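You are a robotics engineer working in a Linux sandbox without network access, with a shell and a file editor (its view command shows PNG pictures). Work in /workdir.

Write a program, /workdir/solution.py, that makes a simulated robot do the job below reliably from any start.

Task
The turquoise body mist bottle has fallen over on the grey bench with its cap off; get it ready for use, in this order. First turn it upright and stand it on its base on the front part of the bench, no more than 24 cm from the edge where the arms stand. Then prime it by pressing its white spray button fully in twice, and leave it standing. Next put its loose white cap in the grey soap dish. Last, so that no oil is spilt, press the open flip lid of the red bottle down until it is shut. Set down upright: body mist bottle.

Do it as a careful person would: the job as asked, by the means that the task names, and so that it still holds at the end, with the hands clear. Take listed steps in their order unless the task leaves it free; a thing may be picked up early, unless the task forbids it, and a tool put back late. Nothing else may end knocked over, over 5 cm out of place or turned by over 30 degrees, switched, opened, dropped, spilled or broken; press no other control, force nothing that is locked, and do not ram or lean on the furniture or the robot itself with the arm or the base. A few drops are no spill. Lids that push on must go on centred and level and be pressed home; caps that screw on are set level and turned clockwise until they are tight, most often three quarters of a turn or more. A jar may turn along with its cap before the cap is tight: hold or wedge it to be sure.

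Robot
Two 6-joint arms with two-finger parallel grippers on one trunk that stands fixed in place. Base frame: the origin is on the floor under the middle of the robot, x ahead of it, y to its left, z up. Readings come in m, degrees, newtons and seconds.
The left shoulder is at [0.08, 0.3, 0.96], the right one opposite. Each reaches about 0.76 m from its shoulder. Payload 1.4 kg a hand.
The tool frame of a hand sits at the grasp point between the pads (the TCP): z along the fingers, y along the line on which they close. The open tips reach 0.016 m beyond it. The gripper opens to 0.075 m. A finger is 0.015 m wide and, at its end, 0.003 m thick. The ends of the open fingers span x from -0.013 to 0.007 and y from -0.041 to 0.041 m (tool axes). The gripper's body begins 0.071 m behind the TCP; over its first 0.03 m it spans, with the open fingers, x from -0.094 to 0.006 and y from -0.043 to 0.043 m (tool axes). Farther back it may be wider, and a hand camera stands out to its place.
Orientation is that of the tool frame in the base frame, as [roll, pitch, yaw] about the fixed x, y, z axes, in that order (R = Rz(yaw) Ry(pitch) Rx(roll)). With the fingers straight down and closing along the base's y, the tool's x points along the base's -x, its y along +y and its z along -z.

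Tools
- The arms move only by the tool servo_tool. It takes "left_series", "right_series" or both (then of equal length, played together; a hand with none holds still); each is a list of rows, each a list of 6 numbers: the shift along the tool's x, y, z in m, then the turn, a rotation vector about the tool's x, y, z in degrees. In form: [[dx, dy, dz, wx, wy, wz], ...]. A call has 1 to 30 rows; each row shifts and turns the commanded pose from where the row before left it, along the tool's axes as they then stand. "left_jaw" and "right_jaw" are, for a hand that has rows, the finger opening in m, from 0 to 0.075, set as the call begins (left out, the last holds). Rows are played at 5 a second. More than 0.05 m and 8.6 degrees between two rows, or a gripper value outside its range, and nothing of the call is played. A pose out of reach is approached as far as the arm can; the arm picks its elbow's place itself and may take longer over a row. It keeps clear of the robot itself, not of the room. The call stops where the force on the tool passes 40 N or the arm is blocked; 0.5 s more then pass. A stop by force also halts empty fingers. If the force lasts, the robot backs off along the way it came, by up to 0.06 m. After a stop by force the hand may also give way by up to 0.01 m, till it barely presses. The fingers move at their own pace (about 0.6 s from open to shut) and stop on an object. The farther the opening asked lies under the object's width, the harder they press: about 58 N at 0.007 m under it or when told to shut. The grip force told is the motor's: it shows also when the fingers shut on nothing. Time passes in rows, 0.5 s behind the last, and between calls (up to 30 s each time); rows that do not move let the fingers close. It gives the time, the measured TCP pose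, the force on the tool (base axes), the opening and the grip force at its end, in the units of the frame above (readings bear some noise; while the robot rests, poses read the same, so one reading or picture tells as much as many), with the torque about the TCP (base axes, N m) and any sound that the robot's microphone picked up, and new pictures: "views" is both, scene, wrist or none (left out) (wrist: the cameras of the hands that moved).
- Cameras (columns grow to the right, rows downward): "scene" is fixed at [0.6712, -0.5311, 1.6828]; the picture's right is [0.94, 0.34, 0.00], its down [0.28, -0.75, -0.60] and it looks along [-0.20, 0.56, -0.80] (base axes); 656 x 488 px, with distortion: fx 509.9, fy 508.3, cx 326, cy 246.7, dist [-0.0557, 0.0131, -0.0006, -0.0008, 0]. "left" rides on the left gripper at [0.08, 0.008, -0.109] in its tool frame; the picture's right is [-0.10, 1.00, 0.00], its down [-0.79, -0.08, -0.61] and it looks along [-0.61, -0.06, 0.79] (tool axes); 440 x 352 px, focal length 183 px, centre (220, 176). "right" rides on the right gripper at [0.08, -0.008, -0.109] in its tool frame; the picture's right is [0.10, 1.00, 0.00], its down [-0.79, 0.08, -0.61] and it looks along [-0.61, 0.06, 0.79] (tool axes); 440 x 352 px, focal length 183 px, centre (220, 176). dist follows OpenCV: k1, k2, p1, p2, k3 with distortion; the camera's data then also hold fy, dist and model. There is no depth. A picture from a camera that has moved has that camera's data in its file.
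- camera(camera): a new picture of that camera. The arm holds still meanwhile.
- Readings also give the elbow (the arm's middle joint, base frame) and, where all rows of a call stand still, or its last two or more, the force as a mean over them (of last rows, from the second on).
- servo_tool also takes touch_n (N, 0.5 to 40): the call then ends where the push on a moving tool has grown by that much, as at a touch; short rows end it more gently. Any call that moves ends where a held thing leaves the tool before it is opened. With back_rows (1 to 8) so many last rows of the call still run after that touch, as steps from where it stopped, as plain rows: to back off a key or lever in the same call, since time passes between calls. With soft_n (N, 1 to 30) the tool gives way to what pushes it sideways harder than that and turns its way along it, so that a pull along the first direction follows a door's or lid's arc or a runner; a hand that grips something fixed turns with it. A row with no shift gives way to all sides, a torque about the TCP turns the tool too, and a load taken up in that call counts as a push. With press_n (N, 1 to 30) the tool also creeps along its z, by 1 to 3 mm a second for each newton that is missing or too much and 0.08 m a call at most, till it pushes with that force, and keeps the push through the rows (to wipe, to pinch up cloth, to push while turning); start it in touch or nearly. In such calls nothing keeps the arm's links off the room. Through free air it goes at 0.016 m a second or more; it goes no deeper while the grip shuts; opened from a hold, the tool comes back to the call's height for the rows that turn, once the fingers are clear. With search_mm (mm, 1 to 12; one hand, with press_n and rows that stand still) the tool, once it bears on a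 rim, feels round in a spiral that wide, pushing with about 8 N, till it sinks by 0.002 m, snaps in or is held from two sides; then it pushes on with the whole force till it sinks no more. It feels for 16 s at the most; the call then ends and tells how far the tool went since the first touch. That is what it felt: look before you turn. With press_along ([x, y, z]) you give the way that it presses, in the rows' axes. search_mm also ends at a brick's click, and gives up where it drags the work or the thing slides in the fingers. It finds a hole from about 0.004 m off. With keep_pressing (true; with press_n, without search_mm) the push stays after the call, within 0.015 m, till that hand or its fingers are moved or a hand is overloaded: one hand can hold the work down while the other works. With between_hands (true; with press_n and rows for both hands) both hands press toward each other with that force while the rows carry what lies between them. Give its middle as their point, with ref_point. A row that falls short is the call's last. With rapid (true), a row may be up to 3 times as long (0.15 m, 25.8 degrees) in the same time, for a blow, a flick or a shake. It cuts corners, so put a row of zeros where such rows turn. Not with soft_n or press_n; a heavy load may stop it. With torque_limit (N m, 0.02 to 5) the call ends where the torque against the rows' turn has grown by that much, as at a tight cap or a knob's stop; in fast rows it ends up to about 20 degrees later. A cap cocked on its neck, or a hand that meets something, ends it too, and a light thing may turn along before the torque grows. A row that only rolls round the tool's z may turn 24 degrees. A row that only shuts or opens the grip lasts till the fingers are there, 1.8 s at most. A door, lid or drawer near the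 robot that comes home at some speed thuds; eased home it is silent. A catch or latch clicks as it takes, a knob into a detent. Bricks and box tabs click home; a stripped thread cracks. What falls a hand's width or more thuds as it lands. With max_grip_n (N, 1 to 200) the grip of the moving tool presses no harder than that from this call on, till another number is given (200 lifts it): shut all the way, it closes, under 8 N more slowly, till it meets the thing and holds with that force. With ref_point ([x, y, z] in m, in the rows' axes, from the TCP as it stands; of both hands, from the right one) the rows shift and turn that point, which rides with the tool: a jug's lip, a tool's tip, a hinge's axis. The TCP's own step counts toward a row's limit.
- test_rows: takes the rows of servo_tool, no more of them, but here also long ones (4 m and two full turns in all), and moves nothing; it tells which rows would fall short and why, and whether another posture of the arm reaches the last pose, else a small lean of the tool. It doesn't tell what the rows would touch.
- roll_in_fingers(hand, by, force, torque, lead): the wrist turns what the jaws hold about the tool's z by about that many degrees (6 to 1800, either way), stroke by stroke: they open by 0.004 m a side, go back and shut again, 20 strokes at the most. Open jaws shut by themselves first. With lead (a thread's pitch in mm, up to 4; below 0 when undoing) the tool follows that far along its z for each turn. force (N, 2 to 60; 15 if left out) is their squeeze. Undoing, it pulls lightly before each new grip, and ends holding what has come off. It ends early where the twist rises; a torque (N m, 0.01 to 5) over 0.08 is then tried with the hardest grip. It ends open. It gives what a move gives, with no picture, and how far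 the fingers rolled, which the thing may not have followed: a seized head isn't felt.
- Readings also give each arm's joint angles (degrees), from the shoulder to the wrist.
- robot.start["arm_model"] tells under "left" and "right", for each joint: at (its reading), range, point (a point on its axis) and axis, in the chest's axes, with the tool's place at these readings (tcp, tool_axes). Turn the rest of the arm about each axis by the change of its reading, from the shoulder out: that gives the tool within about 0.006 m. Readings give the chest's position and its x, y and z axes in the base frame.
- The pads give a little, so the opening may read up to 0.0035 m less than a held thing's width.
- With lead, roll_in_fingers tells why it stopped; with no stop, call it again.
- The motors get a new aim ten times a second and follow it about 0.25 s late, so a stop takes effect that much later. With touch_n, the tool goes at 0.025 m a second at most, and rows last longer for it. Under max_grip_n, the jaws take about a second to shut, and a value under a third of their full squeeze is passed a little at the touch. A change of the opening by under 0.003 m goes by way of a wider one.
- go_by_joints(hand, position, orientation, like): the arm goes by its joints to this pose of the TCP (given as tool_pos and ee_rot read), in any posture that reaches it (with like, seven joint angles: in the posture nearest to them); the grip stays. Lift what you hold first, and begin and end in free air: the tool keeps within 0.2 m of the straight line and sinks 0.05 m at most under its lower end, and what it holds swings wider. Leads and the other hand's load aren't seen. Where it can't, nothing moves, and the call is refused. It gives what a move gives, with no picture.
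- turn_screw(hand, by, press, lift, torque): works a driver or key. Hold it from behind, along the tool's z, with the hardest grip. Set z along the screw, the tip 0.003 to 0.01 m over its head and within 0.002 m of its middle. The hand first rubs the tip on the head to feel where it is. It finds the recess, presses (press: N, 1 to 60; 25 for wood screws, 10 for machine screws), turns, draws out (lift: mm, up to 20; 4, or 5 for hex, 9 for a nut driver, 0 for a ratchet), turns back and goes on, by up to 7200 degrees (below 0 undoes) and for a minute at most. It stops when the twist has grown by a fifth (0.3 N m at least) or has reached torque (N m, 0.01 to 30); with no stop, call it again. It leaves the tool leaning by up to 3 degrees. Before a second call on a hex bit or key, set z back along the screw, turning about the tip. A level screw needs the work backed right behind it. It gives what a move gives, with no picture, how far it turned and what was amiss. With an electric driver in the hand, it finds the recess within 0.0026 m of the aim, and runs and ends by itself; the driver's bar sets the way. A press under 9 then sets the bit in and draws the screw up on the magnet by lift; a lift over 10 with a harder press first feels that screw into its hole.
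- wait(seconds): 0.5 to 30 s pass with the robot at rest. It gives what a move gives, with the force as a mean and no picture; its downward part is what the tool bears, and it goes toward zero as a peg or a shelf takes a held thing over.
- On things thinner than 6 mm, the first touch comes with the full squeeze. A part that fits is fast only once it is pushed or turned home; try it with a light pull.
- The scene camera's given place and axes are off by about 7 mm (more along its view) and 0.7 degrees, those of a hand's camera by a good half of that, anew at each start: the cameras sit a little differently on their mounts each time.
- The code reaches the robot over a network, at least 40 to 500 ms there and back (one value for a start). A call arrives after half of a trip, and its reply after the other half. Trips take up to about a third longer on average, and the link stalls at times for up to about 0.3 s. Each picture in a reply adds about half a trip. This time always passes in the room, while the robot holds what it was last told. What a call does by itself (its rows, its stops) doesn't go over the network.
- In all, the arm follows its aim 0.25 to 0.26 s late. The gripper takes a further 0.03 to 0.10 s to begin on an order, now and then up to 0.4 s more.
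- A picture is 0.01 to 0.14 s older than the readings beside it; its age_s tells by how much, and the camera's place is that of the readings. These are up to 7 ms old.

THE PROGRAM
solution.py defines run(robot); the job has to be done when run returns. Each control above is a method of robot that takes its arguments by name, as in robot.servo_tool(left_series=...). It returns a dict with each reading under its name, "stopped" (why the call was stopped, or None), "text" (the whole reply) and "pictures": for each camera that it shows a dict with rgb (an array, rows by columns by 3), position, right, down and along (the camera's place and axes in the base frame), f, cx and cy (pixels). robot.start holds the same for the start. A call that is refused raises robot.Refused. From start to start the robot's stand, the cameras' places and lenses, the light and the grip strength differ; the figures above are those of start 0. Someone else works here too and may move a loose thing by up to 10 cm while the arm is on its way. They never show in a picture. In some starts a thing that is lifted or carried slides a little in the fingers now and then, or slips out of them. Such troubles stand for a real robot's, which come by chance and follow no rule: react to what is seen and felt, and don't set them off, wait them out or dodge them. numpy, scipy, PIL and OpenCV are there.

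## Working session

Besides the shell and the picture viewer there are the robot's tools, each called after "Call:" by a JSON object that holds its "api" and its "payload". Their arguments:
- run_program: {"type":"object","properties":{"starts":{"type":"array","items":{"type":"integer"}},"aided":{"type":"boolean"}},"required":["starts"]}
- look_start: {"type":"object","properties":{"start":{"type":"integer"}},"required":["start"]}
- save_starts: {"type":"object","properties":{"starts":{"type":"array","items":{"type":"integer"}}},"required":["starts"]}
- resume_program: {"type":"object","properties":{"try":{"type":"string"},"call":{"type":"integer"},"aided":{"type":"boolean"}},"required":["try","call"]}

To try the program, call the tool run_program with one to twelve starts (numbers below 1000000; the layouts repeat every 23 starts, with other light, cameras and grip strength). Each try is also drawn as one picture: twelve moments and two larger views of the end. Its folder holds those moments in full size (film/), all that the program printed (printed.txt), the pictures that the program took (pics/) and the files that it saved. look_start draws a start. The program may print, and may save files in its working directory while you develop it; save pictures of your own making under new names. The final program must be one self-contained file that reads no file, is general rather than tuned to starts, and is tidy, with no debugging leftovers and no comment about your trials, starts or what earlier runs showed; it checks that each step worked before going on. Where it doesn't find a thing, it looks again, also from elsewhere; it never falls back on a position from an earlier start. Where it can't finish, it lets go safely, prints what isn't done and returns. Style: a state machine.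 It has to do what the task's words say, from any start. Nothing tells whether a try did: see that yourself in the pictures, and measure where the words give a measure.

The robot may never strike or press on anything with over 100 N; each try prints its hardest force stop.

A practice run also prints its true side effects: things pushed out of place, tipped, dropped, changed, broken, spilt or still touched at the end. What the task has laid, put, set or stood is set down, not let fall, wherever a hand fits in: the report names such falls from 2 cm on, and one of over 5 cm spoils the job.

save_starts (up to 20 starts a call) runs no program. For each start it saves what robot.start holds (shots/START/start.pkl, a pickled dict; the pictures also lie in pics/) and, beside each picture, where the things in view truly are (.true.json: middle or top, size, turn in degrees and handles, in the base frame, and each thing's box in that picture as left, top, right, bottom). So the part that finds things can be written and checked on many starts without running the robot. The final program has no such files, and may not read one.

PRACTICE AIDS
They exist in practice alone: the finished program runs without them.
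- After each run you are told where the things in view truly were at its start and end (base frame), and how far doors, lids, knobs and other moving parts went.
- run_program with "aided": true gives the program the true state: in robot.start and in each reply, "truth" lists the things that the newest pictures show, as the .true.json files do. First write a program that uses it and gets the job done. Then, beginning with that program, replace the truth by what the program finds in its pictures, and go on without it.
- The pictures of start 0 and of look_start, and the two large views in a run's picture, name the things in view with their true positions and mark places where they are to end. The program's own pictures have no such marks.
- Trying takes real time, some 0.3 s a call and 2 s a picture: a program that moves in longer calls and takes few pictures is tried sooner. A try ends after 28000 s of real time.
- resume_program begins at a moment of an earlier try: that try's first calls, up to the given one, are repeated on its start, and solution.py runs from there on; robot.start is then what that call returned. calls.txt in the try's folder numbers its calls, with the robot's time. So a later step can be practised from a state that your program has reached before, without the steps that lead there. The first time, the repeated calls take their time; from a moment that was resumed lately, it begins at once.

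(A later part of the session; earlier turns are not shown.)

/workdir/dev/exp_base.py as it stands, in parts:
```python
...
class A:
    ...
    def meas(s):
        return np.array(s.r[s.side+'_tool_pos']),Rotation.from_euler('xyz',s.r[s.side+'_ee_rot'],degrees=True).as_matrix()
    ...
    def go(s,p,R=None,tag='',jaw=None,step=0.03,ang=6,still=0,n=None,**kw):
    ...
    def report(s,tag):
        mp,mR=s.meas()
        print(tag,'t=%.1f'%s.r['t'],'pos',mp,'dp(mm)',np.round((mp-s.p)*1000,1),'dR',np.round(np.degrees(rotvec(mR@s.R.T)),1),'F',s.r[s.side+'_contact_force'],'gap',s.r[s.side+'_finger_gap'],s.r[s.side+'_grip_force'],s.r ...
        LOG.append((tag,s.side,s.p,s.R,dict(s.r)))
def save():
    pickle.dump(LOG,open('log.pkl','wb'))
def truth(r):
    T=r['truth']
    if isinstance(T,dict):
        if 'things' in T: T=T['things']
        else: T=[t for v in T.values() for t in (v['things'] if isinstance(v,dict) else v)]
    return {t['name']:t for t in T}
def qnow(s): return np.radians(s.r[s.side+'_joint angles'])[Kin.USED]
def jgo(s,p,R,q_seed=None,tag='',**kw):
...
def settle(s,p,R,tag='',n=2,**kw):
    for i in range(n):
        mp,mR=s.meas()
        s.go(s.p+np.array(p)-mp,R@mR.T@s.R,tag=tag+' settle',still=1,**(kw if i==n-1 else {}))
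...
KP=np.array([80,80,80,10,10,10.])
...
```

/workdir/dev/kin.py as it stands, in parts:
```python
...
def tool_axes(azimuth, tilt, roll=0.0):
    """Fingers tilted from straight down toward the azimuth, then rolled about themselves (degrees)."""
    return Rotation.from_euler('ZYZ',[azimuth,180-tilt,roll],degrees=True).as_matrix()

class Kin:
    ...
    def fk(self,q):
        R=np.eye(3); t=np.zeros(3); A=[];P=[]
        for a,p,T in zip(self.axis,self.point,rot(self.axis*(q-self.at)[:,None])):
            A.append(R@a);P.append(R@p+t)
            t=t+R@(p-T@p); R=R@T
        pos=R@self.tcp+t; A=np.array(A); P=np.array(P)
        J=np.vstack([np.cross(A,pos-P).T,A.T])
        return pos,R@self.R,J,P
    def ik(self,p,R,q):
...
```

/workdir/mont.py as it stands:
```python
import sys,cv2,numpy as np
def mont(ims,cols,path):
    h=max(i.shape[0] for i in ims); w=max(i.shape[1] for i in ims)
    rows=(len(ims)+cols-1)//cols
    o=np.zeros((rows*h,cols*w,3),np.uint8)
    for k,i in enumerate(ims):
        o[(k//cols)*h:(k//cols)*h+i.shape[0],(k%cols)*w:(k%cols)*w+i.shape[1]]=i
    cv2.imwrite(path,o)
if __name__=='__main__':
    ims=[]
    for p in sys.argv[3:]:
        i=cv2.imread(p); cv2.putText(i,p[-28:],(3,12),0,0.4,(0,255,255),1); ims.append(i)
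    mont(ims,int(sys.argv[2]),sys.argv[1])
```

```bash
cd /workdir/runs/006_start0; sed -e 's/gap [0-9. ]*//' printed.txt | paste -sd' ' | sed -e 's/ \(F[0-9]\+\|up\|press\| settle\) t=/\n\1 t=/g' | tr -s ' ' | cut -c1-200 | head -36
```

```text
up t=51.5 pos [0.5613 0.216 1.0629] dp(mm) [ 2.1 -0.5 -8.6] dR [ 0.1 0.5 -0.1] F [0.7, 1.1, -4.6] t=55.9 pos [0.5473 0.2178 1.076 ] dp(mm) [ 2. -1.2 5.2] dR [-0.1 -0.9 0.4] F [-2.1, 0.1, -2.1] 
 settle t=56.9 pos [0.5459 0.2183 1.0547] dp(mm) [ 2.6 -1.8 2. ] dR [-0. -0.2 0.6] F [2.6, -0.7, 2.0] 
 settle t=57.9 pos [0.5463 0.2184 1.0546] dp(mm) [ 3.6 -2.4 -1.2] dR [-0.1 0.4 0.5] F [-2.2, 0.2, -0.8] 
press t=59.0 pos [0.5464 0.2181 1.0504] dp(mm) [ 3.7 -2.7 -1.4] dR [-0.1 0.5 0.5] F [4.7, -0.6, 1.7] 
press t=60.0 pos [0.5475 0.2179 1.0481] dp(mm) [ 4.8 -2.9 0.3] dR [-0.1 0.1 0.5] F [5.1, -1.7, 2.7] 
press t=61.0 pos [0.549 0.2178 1.0479] dp(mm) [ 6.3 -3. 4.1] dR [-0.2 -0.6 0.5] F [5.2, -0.3, 3.0] 
press t=62.1 pos [0.5503 0.2174 1.0474] dp(mm) [ 7.6 -3.4 7.6] dR [-0.5 -1.4 0.4] F [4.1, -1.4, 3.7] 
F2 t=63.1 pos [0.55 0.2162 1.0471] dp(mm) [ 6. -2.2 12.8] dR [-0.5 -2.7 -0. ] F [-4.4, 0.8, -1.2] bottle [0.551, 0.218, 0.931] 0 btn -0.0
F3 t=64.1 pos [0.5499 0.2164 1.0469] dp(mm) [ 9.3 -2.6 19.2] dR [-0.7 -3.8 -0. ] F [-2.0, 0.4, 1.0] bottle [0.551, 0.218, 0.931] 0 btn -0.0
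F4 t=65.1 pos [0.5499 0.2156 1.0466] dp(mm) [12.8 -4. 25.3] dR [-0.9 -5.2 -0.1] F [-1.2, -0.4, 3.1] bottle [0.551, 0.218, 0.931] 0 btn -0.0
F5 t=66.1 pos [0.5497 0.2157 1.0463] dp(mm) [16.1 -4.5 31.3] dR [-1.2 -6.5 -0. ] F [-2.7, 0.8, 2.6] bottle [0.551, 0.218, 0.931] 0 btn -0.0
F6 t=67.1 pos [0.5499 0.2155 1.0453] dp(mm) [20. -5.3 36.5] dR [-1.3 -7.8 -0.1] F [-2.1, 1.1, 4.5] bottle [0.551, 0.218, 0.931] 0 btn 0.0007
F7 t=68.3 pos [0.5496 0.2154 1.0448] dp(mm) [23.5 -6.1 42. ] dR [-1.6 -9.2 -0.1] F [1.2, 0.5, 6.6] bottle [0.551, 0.218, 0.931] 0 btn 0.0009
F8 t=69.3 pos [0.5496 0.2159 1.0437] dp(mm) [27.4 -6.2 46.8] dR [ -1.8 -10.4 -0. ] F [-3.0, 0.9, 5.1] bottle [0.551, 0.218, 0.931] 0 btn 0.0015
F9 t=70.3 pos [0.5497 0.2158 1.0428] dp(mm) [31.5 -7. 51.7] dR [ -2. -11.6 -0. ] F [2.3, -0.1, 9.2] bottle [0.551, 0.218, 0.931] 0 btn 0.0024
F10 t=71.3 pos [0.5493 0.2157 1.0425] dp(mm) [35.2 -7.8 57.1] dR [ -2.3 -12.8 -0.1] F [1.7, 0.8, 9.1] click bottle [0.551, 0.218, 0.931] 0 btn 0.0027
F11 t=72.3 pos [0.5491 0.2154 1.0413] dp(mm) [39.1 -8.8 61.4] dR [ -2.5 -14.2 -0. ] F [1.4, 0.6, 10.2] bottle [0.551, 0.218, 0.931] 0 btn 0.0032
F12 t=73.3 pos [0.5483 0.2157 1.0405] dp(mm) [42.6 -9.2 66. ] dR [ -2.7 -15.3 0. ] F [-1.6, -0.2, 8.8] bottle [0.551, 0.218, 0.931] 0 btn 0.0036
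F13 t=74.3 pos [0.5479 0.2156 1.0392] dp(mm) [ 46.5 -10. 69.9] dR [ -2.9 -16.5 0. ] F [-2.2, 1.0, 8.7] bottle [0.551, 0.218, 0.931] 0 btn 0.0042
F14 t=75.3 pos [0.5478 0.2153 1.0379] dp(mm) [ 50.9 -11.1 73.7] dR [ -3.2 -17.7 -0.1] F [-1.3, 0.1, 9.6] bottle [0.551, 0.218, 0.931] 0 btn 0.005
F15 t=76.5 pos [0.548 0.2155 1.0377] dp(mm) [ 55.5 -11.6 78.5] dR [ -3.4 -19.2 -0.1] F [1.0, 0.2, 12.6] bottle [0.551, 0.218, 0.931] 0 btn 0.005
F16 t=77.5 pos [0.5478 0.2152 1.0374] dp(mm) [ 59.9 -12.7 83. ] dR [ -3.7 -20.7 -0.1] F [1.5, 0.1, 14.6] bottle [0.551, 0.218, 0.931] 0 btn 0.005
F17 t=78.5 pos [0.5472 0.2155 1.0371] dp(mm) [ 63.9 -13.2 87.4] dR [ -3.9 -21.9 -0.1] F [-1.3, 0.5, 13.7] bottle [0.551, 0.218, 0.931] 0 btn 0.005
F18 t=79.5 pos [0.5472 0.2155 1.0369] dp(mm) [ 68.6 -14. 91.7] dR [ -4.1 -23.3 -0.1] F [1.3, 0.2, 15.3] bottle [0.551, 0.218, 0.931] 0 btn 0.005
F19 t=81.0 pos [0.5582 0.2144 1.0494] dp(mm) [ 84.4 -15.9 108.6] dR [ -4.9 -28.2 0. ] F [0.2, 1.0, 2.6] stopped in row 2 (left hand): the arm was blocked (hand on something outside); the commanded pos
up t=82.2 pos [0.5396 0.2182 1.0542] dp(mm) [-10.8 0.9 -13.5] dR [0.5 3.6 0.1] F [-1.8, 0.6, -3.9] bottle [0.55, 0.218, 0.931] 0 btn -0.0
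up t=83.2 pos [0.5402 0.2177 1.0796] dp(mm) [-10.2 0.4 -8.1] dR [0.4 3. 0.1] F [-8.3, 2.0, -5.8] t=84.2 pos [0.5356 0.2184 1.0547] dp(mm) [ -9.7 -0.6 -16.1] dR [ 0.6 4.2 -0.1] F [9.7, -1.3, 4.0] 
 settle t=85.2 pos [0.5459 0.2188 1.0569] dp(mm) [ -9.1 -0.7 -17.1] dR [ 0.6 4.4 -0. ] F [4.8, -1.1, 1.5] 
 settle t=86.2 pos [0.5459 0.2189 1.0569] dp(mm) [ -8.5 -0.8 -18. ] dR [0.7 4.5 0.1] F [3.3, -1.1, -0.3] 
press t=87.4 pos [0.5458 0.219 1.0536] dp(mm) [ -8.6 -0.7 -17.3] dR [0.7 4.6 0.1] F [5.5, -1.2, 2.5] 
press t=88.6 pos [0.5446 0.2194 1.05 ] dp(mm) [ -9.8 -0.3 -16.9] dR [0.6 4.5 0. ] F [8.1, -2.0, 3.6] 
press t=89.6 pos [0.5453 0.2194 1.0479] dp(mm) [ -9.1 -0.3 -15. ] dR [0.6 4. 0.1] F [4.3, -1.7, 2.0] 
press t=90.6 pos [0.547 0.2194 1.048 ] dp(mm) [ -7.4 -0.3 -10.9] dR [0.5 3.3 0.1] F [4.3, -2.3, 3.3] 
F2 t=91.8 pos [0.5457 0.2185 1.0466] dp(mm) [ 4.7 -1.9 12.3] dR [-0.5 -2.4 -0.1] F [1.5, -1.3, 4.1] bottle [0.55, 0.218, 0.931] 0 btn -0.0
F3 t=92.8 pos [0.5455 0.2187 1.0462] dp(mm) [ 7.8 -2.3 18.3] dR [-0.8 -3.7 -0.1] F [3.3, -1.4, 5.2] bottle [0.55, 0.218, 0.931] 0 btn 0.0001
F4 t=93.8 pos [0.5451 0.2187 1.0452] dp(mm) [10.9 -2.9 23.7] dR [-0.9 -5. -0.3] F [2.8, -0.7, 5.6] bottle [0.55, 0.218, 0.931] 0 btn 0.0008
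```

```bash
cd /workdir/runs/006_start0; ls pics | grep png | tr '\n' ' '; python3 - <<'E'
import cv2,glob,sys
sys.path.append('/workdir')
from mont import mont
f=sorted(glob.glob('pics/*left.png'))[-8:-4]
ims=[cv2.imread(x) for x in f]
ims+=[cv2.resize(i[100:188,160:270],None,fx=4,fy=4,interpolation=cv2.INTER_CUBIC) for i in ims]
mont(ims,4,'/workdir/tmp/a.png')
E
```

```text
039_left.png 039_scene.png 044_left.png 044_scene.png 054_left.png 054_scene.png 063_left.png 063_scene.png 070_left.png 070_scene.png 074_left.png 074_scene.png 084_left.png 084_scene.png 093_left.png 093_scene.png 095_left.png 095_scene.png 
```

View /workdir/tmp/a.png

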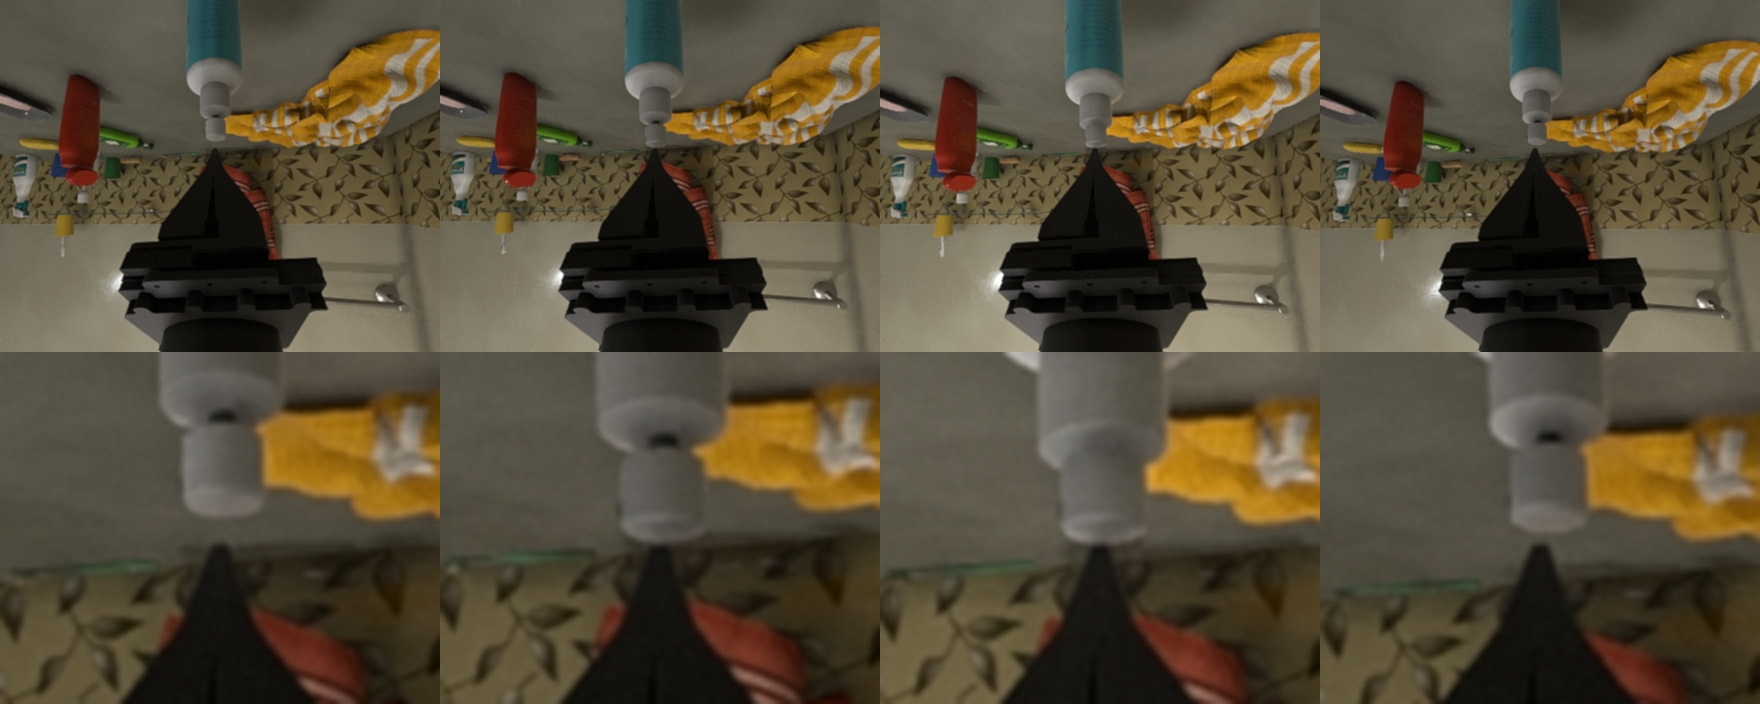

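```bash
cd /workdir/dev; cat > e4.py <<'E'
def lid(r):
    T=truth(r); b=T['hair oil bottle']; print('      red',b['centre'],b['tilt'],b['yaw'],'lid',T.get('hair oil flip lid',{}).get('now'))
def cap(r):
    T=truth(r); b=T.get('spray cap',{}); print('      cap',b.get('centre'),b.get('tilt'),b.get('foot_top_z'),T['soap sliver']['centre'])
def run(robot):
  try:
    A_=A(robot,'right'); T=truth(robot.start)
    azi=lambda p:np.degrees(np.arctan2(p[1]+.3,p[0]-.06))
    c=np.array(T['spray cap']['centre']); D=np.array(T['soap dish']['centre'])
    A_.go(A_.p+[0,0,.08],tag='up')
    g=c+[0,0,.01]; Rg=tool_axes(azi(c),55)
    jgo(A_,g+[-.04,-.015,.1],tool_axes(azi(c),35),views='both')
    jgo(A_,g+[-.02,-.007,.05],Rg); settle(A_,g+[-.02,-.007,.05],Rg,n=1,views='both')
    A_.go(A_.p+[.02,.007,-.045],step=.015); settle(A_,g,Rg,views='both')
    A_.go(A_.p,jaw=0,still=5,tag='shut',max_grip_n=15,views='both'); cap(A_.r)
    A_.go(A_.p+[0,0,.05],tag='lift',step=.015,views='both'); cap(A_.r)
    P=np.array([D[0],D[1],.866+.034]); Rp=tool_axes(azi(D),55)
    jgo(A_,P+[0,0,.04],Rp,views='both'); settle(A_,P+[0,0,.012],Rp,views='both'); cap(A_.r)
    for i in range(5): A_.go(A_.p+[0,0,-.004],still=1,tag='lower'); cap(A_.r)
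    A_.go(A_.p,jaw=.06,still=4,tag='open',views='both'); cap(A_.r)
    A_.go(A_.p+[-.02,0,.06],tag='up',step=.015,views='both'); cap(A_.r)
    pv=np.array(T['hair oil flip lid']['pivot']); R=tool_axes(azi(pv),82); tip=R@[.006,0,.014]; d=R[:,2]*[1,1,0]
    jgo(A_,np.array([.5,-.2,1.0]),tool_axes(azi(pv),60),right_jaw=0.,views='both')
    jgo(A_,pv-d*.1+[0,0,.0],tool_axes(azi(pv),60),views='both')
    jgo(A_,pv-d*.07+[0,0.02,.04],R,views='both')
    jgo(A_,pv+[0,.022,.045]-tip,R,views='both')
    settle(A_,pv+[0,.018,.027]-tip,R,views='both')
    off=A_.p-A_.meas()[0]
    for y,z in [(.01,.027),(.005,.026),(0,.025),(-.005,.023),(-.01,.021),(-.014,.018),(-.018,.015),(-.02,.012),(-.021,.008),(-.021,.004)]:
        A_.go(pv+[0,y,z]-tip+off,still=1,tag='lid',views='both' if y in(0,-.014) else 'none'); lid(A_.r)
    q0=qnow(A_); p0,R0,J,_=A_.K.fk(q0)
    for F in range(1,12):
        p,Rr,_,_=A_.K.fk(q0+J.T@np.array([0,0,-F,0,0,0.])/KP)
        A_.go(p,Rr,tag='F%d'%F,still=1,views='both' if F in(2,) else 'none'); lid(A_.r)
        if A_.r['stopped'] or truth(A_.r)['hair oil bottle']['tilt']>6: break
    A_.go(p0+[0,0,.03],R0,tag='up',step=.01,views='both'); lid(A_.r)
    jgo(A_,pv-d*.1+[0,0,.03],tool_axes(azi(pv),60),views='both')
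  finally:
    save()
E
cat kin.py model.py exp_base.py e4.py > ../solution.py
cat > ../pr.sh <<'E'
sed -e 's/gap [0-9. ]*//' $1/printed.txt | awk '/^      /{printf "%s",$0;next}{printf "\n%s",$0}' | tr -s ' ' | cut -c1-220
E
chmod +x ../pr.sh
```

```text
(no output)
```

Call:
{"api": "run_program", "payload": {"starts": [1], "aided": true}}

```text
start 1: the program ran to its end; ended at 64 s after 38 calls; force stops 0; side effects: hair oil tipped; hair oil was pushed out of place; picture: runs/007_start1/film.png
truly, at the start (base frame, m): body mist bottle middle [0.599, 0.23, 0.872], turned -90.0 degrees; bench front top [0.648, 0.0, 0.85], turned -180.0 degrees; body mist spray button middle [0.506, 0.23, 0.872], slid to -0.0 (shut 0.0, open 0.005); spray cap middle [0.62, -0.11, 0.874], turned -180.0 degrees; soap dish middle [0.72, -0.2, 0.862], turned -180.0 degrees; hair oil flip lid middle [0.72, 0.003, 1.031], turned to 60.0 degrees (shut 0.0, open 150.0); soap sliver middle [0.72, -0.2, 0.863], turned -174.0 degrees; hair oil bottle middle [0.72, -0.01, 0.932], turned 0.0 degrees
truly, at the end (base frame, m): body mist bottle middle [0.599, 0.23, 0.872], turned -90.0 degrees; bench front top [0.648, 0.0, 0.85], turned -180.0 degrees; body mist spray button middle [0.506, 0.23, 0.872], slid to -0.0 (shut 0.0, open 0.005); spray cap middle [0.729, -0.344, 0.867], turned -174.0 degrees; soap dish middle [0.72, -0.2, 0.862], turned -180.0 degrees; hair oil flip lid middle [0.761, -0.188, 0.897], turned to -0.0 degrees (shut 0.0, open 150.0); hair oil bottle middle [0.74, -0.104, 0.881], turned 14.0 degrees; soap sliver middle [0.725, -0.2, 0.863], turned -174.0 degrees; conditioner bottle middle [0.926, -0.145, 0.869], turned -65.0 degrees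; conditioner pump middle [1.05, -0.095, 0.869], slid to -0.0 (shut 0.0, open 0.014)
truly, parts that move: body mist spray button slides from 0 (shut) to 5 (open) mm: -0 at the start, -0 to -0 on the way, -0 at the end; hair oil flip lid turns from 0 (shut) to 150 (open) degrees: 60 at the start, -0 to 60 on the way, -0 at the end; conditioner pump slides from 0 (shut) to 14 (open) mm: -0 at the start, -0 to -0 on the way, -0 at the end; left bench cupboard door turns from 0 (shut) to 108 (open) degrees: 0 at the start, 0 to 0 on the way, 0 at the end
 gap 0.0 38.6  
 t=46.0 pos [0.7076 0.0197 1.0745] dp(mm) [-0.6 -2.8  7.6] dR [ 0.4 -0.9  0.1] F [-10.2, -5.7, -2.2] gap 0.0 38.2  
 settle t=47.1 pos [0.7113 0.0205 1.0526] dp(mm) [ 2.5 -0.8 11.3] dR [ 0.8 -1.7  0.2] F [5.6, 2.3, 1.8] gap 0.0 38.3 click 
 settle t=48.2 pos [0.7078 0.0191 1.024 ] dp(mm) [  2.2  -0.3 -13.6] dR [-0.4  0.7  0.3] F [8.5, 4.2, -0.2] gap 0.0 38.9  
lid t=49.4 pos [0.7064 0.0134 1.0475] dp(mm) [  0.4   2.6 -15. ] dR [-0.5  1.   0.1] F [-9.4, -4.3, -3.6] gap 0.0 38.7  
      red [0.72, -0.01, 0.932] 0 0.0 lid -0.0
lid t=50.4 pos [0.7069 0.0087 1.0502] dp(mm) [  0.9   2.9 -11.3] dR [-0.5  0.9 -0.2] F [8.1, 4.0, 1.2] gap 0.0 38.2  
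      red [0.72, -0.011, 0.932] 0 0.0 lid -0.0
lid t=51.5 pos [0.7062 0.0038 1.0506] dp(mm) [ 0.2  3.  -9.9] dR [-0.3  0.7 -0.2] F [8.9, 5.5, 0.9] gap 0.0 38.7  
      red [0.72, -0.013, 0.932] 2 0.0 lid -0.0
lid t=52.6 pos [ 0.7065 -0.0023  1.0511] dp(mm) [ 0.5  1.9 -7.4] dR [-0.2  0.7 -0.3] F [8.2, 4.5, 2.2] gap 0.0 38.5  
      red [0.72, -0.016, 0.932] 4 0.0 lid -0.0
lid t=53.8 pos [ 0.7062 -0.0066  1.0502] dp(mm) [ 0.2  2.6 -6.3] dR [-0.   0.4 -0.2] F [3.1, 2.9, 0.4] gap 0.0 38.4  
      red [0.72, -0.017, 0.932] 5 0.0 lid -0.0
lid t=54.8 pos [ 0.7062 -0.011   1.0431] dp(mm) [  0.2   2.2 -10.4] dR [-0.2  1.  -0.3] F [7.1, 4.9, 0.0] gap 0.0 39.0  
      red [0.722, -0.02, 0.933] 7 0.0 lid -0.0
lid t=55.9 pos [ 0.7065 -0.0158  1.0384] dp(mm) [  0.5   1.4 -12.1] dR [-0.3  1.3 -0.4] F [8.0, 4.1, 1.4] gap 0.0 38.7  
      red [0.722, -0.023, 0.933] 9 0.0 lid -0.0
lid t=57.0 pos [ 0.7064 -0.0169  1.0359] dp(mm) [  0.4   2.3 -11.6] dR [-0.3  1.3 -0.4] F [9.0, 3.3, 0.2] gap 0.0 38.4  
      red [0.722, -0.024, 0.933] 10 0.0 lid -0.0
lid t=58.0 pos [ 0.7067 -0.0179  1.0301] dp(mm) [  0.7   2.3 -13.4] dR [-0.3  1.4 -0.3] F [8.4, 3.4, 0.2] gap 0.0 38.9  
      red [0.731, -0.081, 0.909] 55 4.0 lid 0.0
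lid t=59.0 pos [ 0.7064 -0.0191  1.0273] dp(mm) [  0.4   1.1 -12.2] dR [-0.3  1.4 -0.4] F [5.3, 2.5, 0.7] gap 0.0 39.0  
      red [0.74, -0.104, 0.881] 80 14.0 lid -0.0
F1 t=60.1 pos [ 0.705  -0.0186  1.0217] dp(mm) [0.5 1.6 8.4] dR [ 0.5 -1.1  0. ] F [0.1, 0.9, 1.1] gap 0.0 39.0  
      red [0.74, -0.104, 0.881] 80 14.0 lid -0.0
up t=61.9 pos [ 0.7051 -0.0193  1.0606] dp(mm) [-1.5  0.   3.5] dR [ 0.1 -0.3  0. ] F [-14.8, -6.9, -4.7] gap 0.0 38.5  
      red [0.74, -0.104, 0.881] 80 14.0 lid -0.0
 t=64.0 pos [ 0.6321 -0.0372  1.0342] dp(mm) [ 1.9 -1.5 -9.8] dR [-0.1  0.9 -0. ] F [-5.1, -3.1, -2.8] gap 0.0 38.3
```

```bash
cd /workdir; ./pr.sh runs/007_start1 | head -32; cd runs/007_start1; python3 ../../mont.py ../../tmp/a.png 5 $(ls pics/*right.png | sed -n '2,21p')
```

```text
up t=1.2 pos [ 0.3976 -0.3005 0.9605] dp(mm) [-1.9 -0.3 -5.1] dR [-0. 0.8 0. ] F [0.3, 0.2, -2.5] 
 t=4.1 pos [ 0.5788 -0.126 0.9878] dp(mm) [-1.2 -1. 3.8] dR [ 0. -0.1 -0.3] F [-13.3, -5.5, -4.7] 
 t=7.5 pos [ 0.5998 -0.1178 0.927 ] dp(mm) [-0.2 -0.8 -7. ] dR [-0.4 0.9 -0.2] F [9.5, 3.2, -0.6] 
 settle t=8.6 pos [ 0.6005 -0.1175 0.9327] dp(mm) [ 0.3 -1.3 -8.3] dR [-0.5 0.9 -0.2] F [6.6, 2.3, 0.1] 
 t=10.1 pos [ 0.6165 -0.1123 0.8972] dp(mm) [-3.7 -3.1 1.2] dR [-0.3 0.2 -0.2] F [-7.5, -3.3, 0.1] 
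 settle t=11.2 pos [ 0.6222 -0.1088 0.8865] dp(mm) [-1.5 -1.9 3.7] dR [-0.1 -0.2 -0.2] F [-6.2, -2.2, -0.2] 
 settle t=12.2 pos [ 0.6223 -0.1089 0.8866] dp(mm) [ 0.8 -0.8 6.3] dR [ 0.2 -0.8 -0.2] F [-3.1, -0.7, 1.3] 
shut t=17.2 pos [ 0.6222 -0.1085 0.8864] dp(mm) [ 0.7 -0.4 6.1] dR [ 0.2 -0.7 -0.2] F [-0.7, -0.2, 0.4] cap [0.621, -0.113, 0.875] 0 [0.85, 0.899] [0.72, -0.2, 0.863]
lift t=18.8 pos [ 0.6198 -0.1088 0.9193] dp(mm) [ -1.7 -0.7 -11. ] dR [-0.2 0.6 -0.1] F [0.0, 0.4, -2.3] cap [0.619, -0.114, 0.907] 1 [0.882, 0.932] [0.72, -0.2, 0.863]
 t=21.6 pos [ 0.72 -0.1995 0.9453] dp(mm) [0. 0.5 5.3] dR [ 0.2 -0.5 0.2] F [9.5, 1.5, 1.8] 
 settle t=23.0 pos [ 0.7185 -0.1999 0.9087] dp(mm) [-1.5 0.6 2. ] dR [0.2 0.1 0.2] F [4.1, 0.0, 0.9] 
 settle t=24.0 pos [ 0.7204 -0.1998 0.9119] dp(mm) [-1.1 0.8 1.9] dR [0.1 0.1 0.1] F [2.9, 0.6, 0.9] cap [0.718, -0.2, 0.899] 1 [0.875, 0.924] [0.72, -0.2, 0.863]
lower t=25.2 pos [ 0.7205 -0.1998 0.9102] dp(mm) [-1. 0.8 4.2] dR [0.1 0. 0.1] F [0.3, 0.7, 1.3] cap [0.718, -0.2, 0.898] 0 [0.873, 0.922] [0.72, -0.2, 0.863]
lower t=26.2 pos [ 0.7195 -0.1998 0.9026] dp(mm) [-2. 0.8 0.6] dR [0.1 0.3 0.2] F [-0.3, 1.0, 0.5] cap [0.717, -0.201, 0.89] 1 [0.865, 0.915] [0.72, -0.2, 0.862]
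lower t=27.3 pos [ 0.7213 -0.1993 0.9024] dp(mm) [-0.2 1.3 4.4] dR [ 0.2 -0.3 0.2] F [3.9, 1.1, 2.0] cap [0.719, -0.2, 0.89] 0 [0.865, 0.915] [0.722, -0.2, 0.863]
lower t=28.3 pos [ 0.7228 -0.1994 0.9023] dp(mm) [1.3 1.2 8.3] dR [ 0.2 -0.8 0.1] F [4.7, 1.3, 1.9] cap [0.72, -0.2, 0.89] 0 [0.865, 0.915] [0.723, -0.2, 0.863]
lower t=29.3 pos [ 0.7243 -0.1992 0.9019] dp(mm) [ 2.8 1.4 11.9] dR [ 0.3 -1.3 0.1] F [2.3, 0.2, 2.3] cap [0.722, -0.2, 0.89] 1 [0.865, 0.915] [0.725, -0.199, 0.863]
open t=31.1 pos [ 0.7229 -0.1999 0.8959] dp(mm) [1.4 0.7 5.9] dR [ 0.3 -0.9 0.2] F [1.1, 0.5, 1.2] cap [0.722, -0.2, 0.89] 1 [0.865, 0.915] [0.725, -0.199, 0.863]
up t=32.9 pos [ 0.7028 -0.2016 0.9377] dp(mm) [ 1.3 -1. -12.3] dR [0.1 0.7 0.3] F [3.5, 0.2, -2.0] cap [0.722, -0.2, 0.89] 1 [0.865, 0.915] [0.725, -0.199, 0.863]
 t=36.9 pos [ 0.5001 -0.2003 0.9954] dp(mm) [ 0.1 -0.3 -4.6] dR [-0.1 0.9 -0.4] F [7.7, 0.5, 1.8] 
 t=40.6 pos [ 0.6295 -0.038 1.0198] dp(mm) [-0.7 -2.3 5.8] dR [ 0.2 -0.6 0.3] F [2.0, -0.3, 0.0] 
 t=43.2 pos [ 0.6585 -0.0046 1.0428] dp(mm) [ 1.4 -1.4 -11.2] dR [-0.6 1.1 0. ] F [1.6, 0.1, -0.9] 
 t=46.0 pos [0.7076 0.0197 1.0745] dp(mm) [-0.6 -2.8 7.6] dR [ 0.4 -0.9 0.1] F [-10.2, -5.7, -2.2] 
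 settle t=47.1 pos [0.7113 0.0205 1.0526] dp(mm) [ 2.5 -0.8 11.3] dR [ 0.8 -1.7 0.2] F [5.6, 2.3, 1.8] click 
 settle t=48.2 pos [0.7078 0.0191 1.024 ] dp(mm) [ 2.2 -0.3 -13.6] dR [-0.4 0.7 0.3] F [8.5, 4.2, -0.2] 
lid t=49.4 pos [0.7064 0.0134 1.0475] dp(mm) [ 0.4 2.6 -15. ] dR [-0.5 1. 0.1] F [-9.4, -4.3, -3.6] red [0.72, -0.01, 0.932] 0 0.0 lid -0.0
lid t=50.4 pos [0.7069 0.0087 1.0502] dp(mm) [ 0.9 2.9 -11.3] dR [-0.5 0.9 -0.2] F [8.1, 4.0, 1.2] red [0.72, -0.011, 0.932] 0 0.0 lid -0.0
lid t=51.5 pos [0.7062 0.0038 1.0506] dp(mm) [ 0.2 3. -9.9] dR [-0.3 0.7 -0.2] F [8.9, 5.5, 0.9] red [0.72, -0.013, 0.932] 2 0.0 lid -0.0
lid t=52.6 pos [ 0.7065 -0.0023 1.0511] dp(mm) [ 0.5 1.9 -7.4] dR [-0.2 0.7 -0.3] F [8.2, 4.5, 2.2] red [0.72, -0.016, 0.932] 4 0.0 lid -0.0
lid t=53.8 pos [ 0.7062 -0.0066 1.0502] dp(mm) [ 0.2 2.6 -6.3] dR [-0. 0.4 -0.2] F [3.1, 2.9, 0.4] red [0.72, -0.017, 0.932] 5 0.0 lid -0.0
lid t=54.8 pos [ 0.7062 -0.011 1.0431] dp(mm) [ 0.2 2.2 -10.4] dR [-0.2 1. -0.3] F [7.1, 4.9, 0.0] red [0.722, -0.02, 0.933] 7 0.0 lid -0.0
```

View /workdir/tmp/a.png

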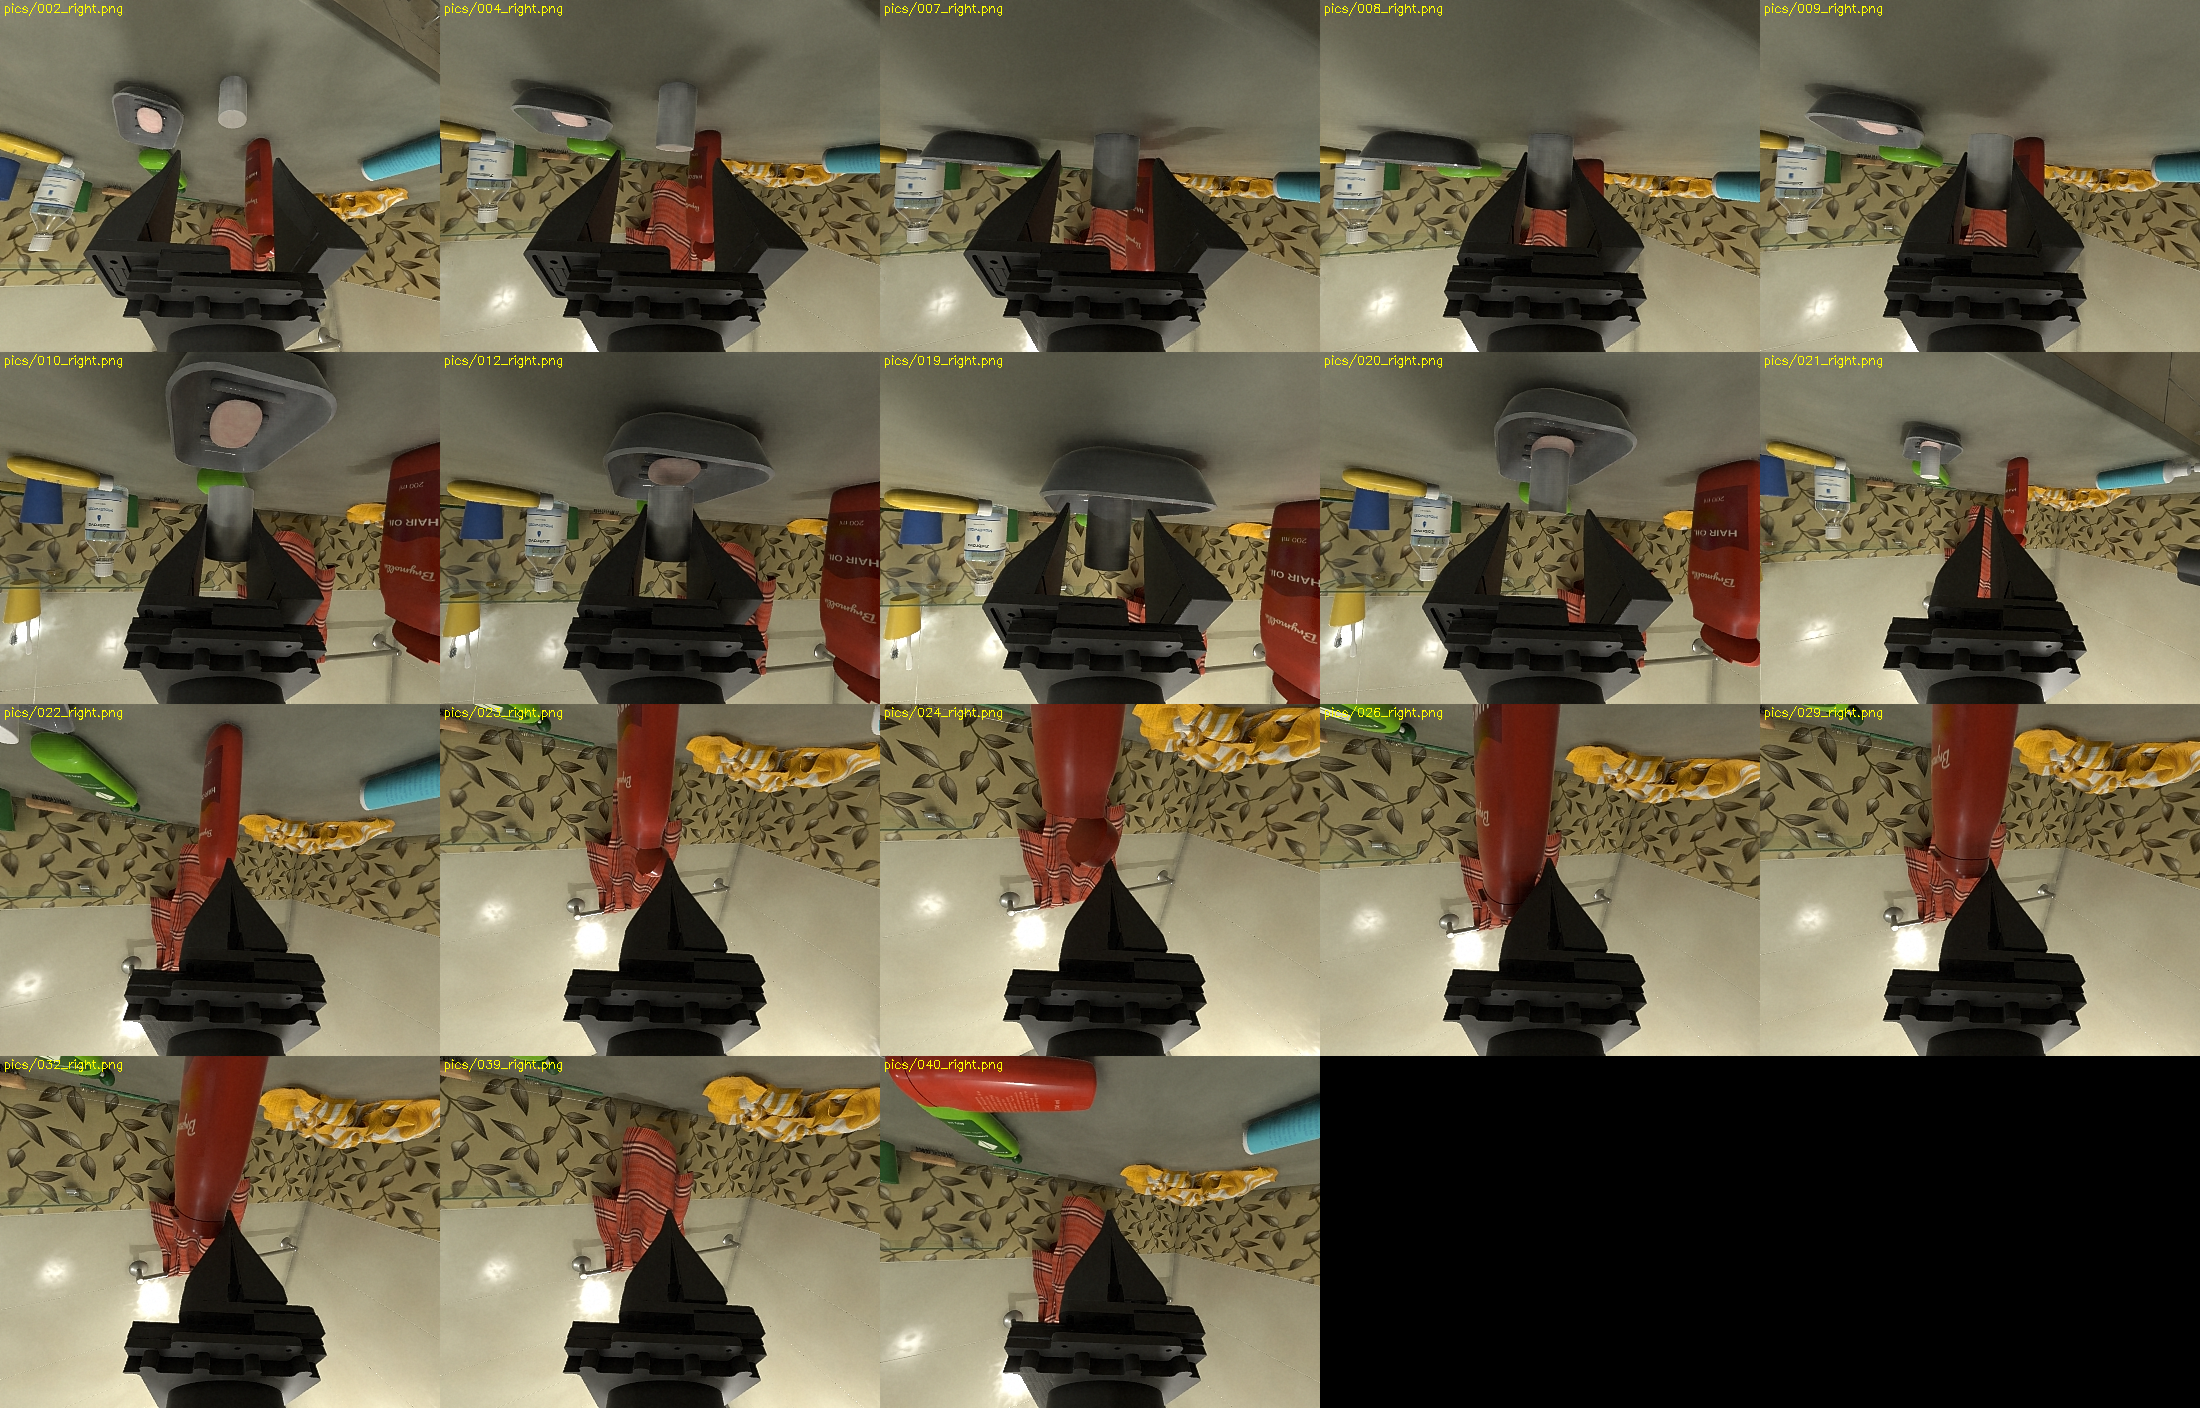

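```bash
cd /workdir/dev; cat > e5.py <<'E'
def run(robot):
  try:
    rng=np.random.default_rng(1)
    for side,poses in (('left',[([.52,.22,1.0],-10,40),([.62,.05,1.12],-25,80)]),('right',[([.6,-.2,.98],10,55)])):
        a=A(robot,side); a.go(a.p+[0,0,.08],tag='up')
        for p,az,th in poses:
            jgo(a,np.array(p),tool_axes(az,th))
            q0,_=a.K.ik(a.p,a.R,qnow(a)); q=q0.copy()
            for i in range(16):
                q=q0+0.6*(q-q0)+np.radians(rng.normal(size=6)*1.2)
                pp,R,_,_=a.K.fk(q); a.go(pp,R,tag='rnd',n=2,still=1)
            a.go(a.p,tag='still',still=10)
  finally:
    save()
E
cat kin.py model.py exp_base.py e5.py | sed "s/^        print(tag,'t=/        0 and print(tag,'t=/" > ../solution.py
cat > a4.py <<'E'
from kin import *
import pickle,sys,cv2
st=pickle.load(open('../shots/0/start.pkl','rb'))
K={s:Kin(st,s) for s in('left','right')}
im=np.full((300*len(sys.argv[1:]),1800,3),255,np.uint8)
for k,f in enumerate(sys.argv[1:]):
    LOG=pickle.load(open(f+'/log.pkl','rb')); prev=None; g=-1
    for tag,side,p,R,r in LOG:
        q=np.radians(r[side+'_joint angles'])[Kin.USED]
        qc,e=K[side].ik(p,R,q)
        if tag=='': g+=1
        if tag in('rnd','still'):
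            for j in range(6):
                x=np.clip(np.degrees(q-prev)[j],-2.9,2.9); y=np.degrees(qc-q)[j]
                cv2.circle(im,(int(150+300*j+50*x),int(150+300*k-100*y)),3 if tag=='rnd' else 7,[(255,0,0),(0,150,0),(0,0,255)][g],-1 if tag=='rnd' else 1)
        prev=q
    for j in range(6):
        cv2.line(im,(300*j+150,300*k),(300*j+150,300*k+300),0);cv2.line(im,(300*j+10,300*k+150),(300*j+290,300*k+150),0)
        for y in(-1,-.5,.5,1): cv2.line(im,(300*j+10,int(300*k+150-100*y)),(300*j+290,int(300*k+150-100*y)),(200,200,200))
cv2.imwrite('../tmp/a.png',im)
E
```

```text
(no output)
```

Call:
{"api": "run_program", "payload": {"starts": [0,1,2]}}

```text
start 0: the program ran to its end; ended at 79 s after 56 calls; force stops 0; side effects: none; picture: runs/008_start0/film.png
truly, at the start (base frame, m): body mist bottle middle [0.549, 0.18, 0.872], turned -90.0 degrees; bench front top [0.598, -0.05, 0.85], turned -180.0 degrees; body mist spray button middle [0.456, 0.18, 0.872], slid to -0.0 (shut 0.0, open 0.005); spray cap middle [0.57, -0.16, 0.874], turned -180.0 degrees; soap dish middle [0.67, -0.25, 0.862], turned -180.0 degrees; hair oil flip lid middle [0.67, -0.047, 1.031], turned to 60.0 degrees (shut 0.0, open 150.0); soap sliver middle [0.67, -0.25, 0.863], turned -174.0 degrees; hair oil bottle middle [0.67, -0.06, 0.932], turned 0.0 degrees; top bench drawer middle [0.727, 0.452, 0.729], slid to -0.0 (shut 0.0, open 0.475); rolled towel middle [0.619, -0.385, 0.513], turned -87.0 degrees
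truly, at the end (base frame, m): body mist bottle middle [0.549, 0.18, 0.872], turned -90.0 degrees; bench front top [0.598, -0.05, 0.85], turned -180.0 degrees; body mist spray button middle [0.456, 0.18, 0.872], slid to -0.0 (shut 0.0, open 0.005); spray cap middle [0.57, -0.16, 0.874], turned -180.0 degrees; soap dish middle [0.67, -0.25, 0.862], turned -180.0 degrees; hair oil flip lid middle [0.67, -0.047, 1.031], turned to 60.0 degrees (shut 0.0, open 150.0); soap sliver middle [0.67, -0.25, 0.863], turned -174.0 degrees; hair oil bottle middle [0.67, -0.06, 0.932], turned 0.0 degrees; conditioner bottle middle [0.876, -0.195, 0.869], turned -65.0 degrees; bottle cap middle [0.912, -0.425, 0.865], turned -32.0 degrees; hand cream bottle middle [0.882, -0.473, 0.864], turned -32.0 degrees; conditioner pump middle [1.0, -0.145, 0.869], slid to -0.0 (shut 0.0, open 0.014)
truly, parts that move: body mist spray button slides from 0 (shut) to 5 (open) mm: -0 at the start, -0 to -0 on the way, -0 at the end; hair oil flip lid turns from 0 (shut) to 150 (open) degrees: 60 at the start, 60 to 60 on the way, 60 at the end; top bench drawer slides from 0 (shut) to 475 (open) mm: -0 at the start, -0 to -0 on the way, -0 at the end; conditioner pump slides from 0 (shut) to 14 (open) mm: -0 at the start, -0 to -0 on the way, -0 at the end

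start 1: the program ran to its end; ended at 80 s after 56 calls; force stops 0; side effects: none; picture: runs/008_start1/film.png
truly, at the start (base frame, m): body mist bottle middle [0.599, 0.23, 0.872], turned -90.0 degrees; bench front top [0.648, 0.0, 0.85], turned -180.0 degrees; body mist spray button middle [0.506, 0.23, 0.872], slid to -0.0 (shut 0.0, open 0.005); spray cap middle [0.62, -0.11, 0.874], turned -180.0 degrees; soap dish middle [0.72, -0.2, 0.862], turned -180.0 degrees; hair oil flip lid middle [0.72, 0.003, 1.031], turned to 60.0 degrees (shut 0.0, open 150.0); soap sliver middle [0.72, -0.2, 0.863], turned -174.0 degrees; hair oil bottle middle [0.72, -0.01, 0.932], turned 0.0 degrees
truly, at the end (base frame, m): body mist bottle middle [0.599, 0.23, 0.872], turned -90.0 degrees; bench front top [0.648, 0.0, 0.85], turned -180.0 degrees; body mist spray button middle [0.506, 0.23, 0.872], slid to -0.0 (shut 0.0, open 0.005); spray cap middle [0.62, -0.11, 0.874], turned -180.0 degrees; soap dish middle [0.72, -0.2, 0.862], turned -180.0 degrees; hair oil flip lid middle [0.72, 0.003, 1.031], turned to 60.0 degrees (shut 0.0, open 150.0); soap sliver middle [0.72, -0.2, 0.863], turned -174.0 degrees; hair oil bottle middle [0.72, -0.01, 0.932], turned 0.0 degrees; conditioner bottle middle [0.926, -0.145, 0.869], turned -65.0 degrees; hand cream bottle middle [0.932, -0.423, 0.864], turned -32.0 degrees; bottle cap middle [0.962, -0.375, 0.865], turned -32.0 degrees
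truly, parts that move: body mist spray button slides from 0 (shut) to 5 (open) mm: -0 at the start, -0 to -0 on the way, -0 at the end; hair oil flip lid turns from 0 (shut) to 150 (open) degrees: 60 at the start, 60 to 60 on the way, 60 at the end

start 2: the program ran to its end; ended at 81 s after 56 calls; force stops 0; side effects: none; picture: runs/008_start2/film.png
truly, at the start (base frame, m): body mist bottle middle [0.549, 0.23, 0.872], turned -90.0 degrees; bench front top [0.598, 0.0, 0.85], turned -180.0 degrees; body mist spray button middle [0.456, 0.23, 0.872], slid to -0.0 (shut 0.0, open 0.005); spray cap middle [0.57, -0.11, 0.874], turned -180.0 degrees; soap dish middle [0.67, -0.2, 0.862], turned -180.0 degrees; hair oil flip lid middle [0.67, 0.003, 1.031], turned to 60.0 degrees (shut 0.0, open 150.0); soap sliver middle [0.67, -0.2, 0.863], turned -174.0 degrees; hair oil bottle middle [0.67, -0.01, 0.932], turned 0.0 degrees; top bench drawer middle [0.727, 0.502, 0.729], slid to -0.0 (shut 0.0, open 0.475)
truly, at the end (base frame, m): body mist bottle middle [0.549, 0.23, 0.872], turned -90.0 degrees; bench front top [0.598, 0.0, 0.85], turned -180.0 degrees; spray cap middle [0.57, -0.11, 0.874], turned -180.0 degrees; soap dish middle [0.67, -0.2, 0.862], turned -180.0 degrees; hair oil flip lid middle [0.67, 0.003, 1.031], turned to 60.0 degrees (shut 0.0, open 150.0); soap sliver middle [0.67, -0.2, 0.863], turned -174.0 degrees; hair oil bottle middle [0.67, -0.01, 0.932], turned 0.0 degrees; conditioner bottle middle [0.876, -0.145, 0.869], turned -65.0 degrees; bottle cap middle [0.912, -0.375, 0.865], turned -32.0 degrees; hand cream bottle middle [0.882, -0.423, 0.864], turned -32.0 degrees; conditioner pump middle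 [1.0, -0.095, 0.869], slid to -0.0 (shut 0.0, open 0.014)
truly, parts that move: body mist spray button slides from 0 (shut) to 5 (open) mm: -0 at the start, -0 to -0 on the way, -0 at the end; hair oil flip lid turns from 0 (shut) to 150 (open) degrees: 60 at the start, 60 to 60 on the way, 60 at the end; top bench drawer slides from 0 (shut) to 475 (open) mm: -0 at the start, -0 to -0 on the way, -0 at the end; conditioner pump slides from 0 (shut) to 14 (open) mm: -0 at the start, -0 to -0 on the way, -0 at the end
```

```bash
cd /workdir/dev; python3 a4.py $(ls -d ../runs/* | tail -3)
```

```text
(no output)
```

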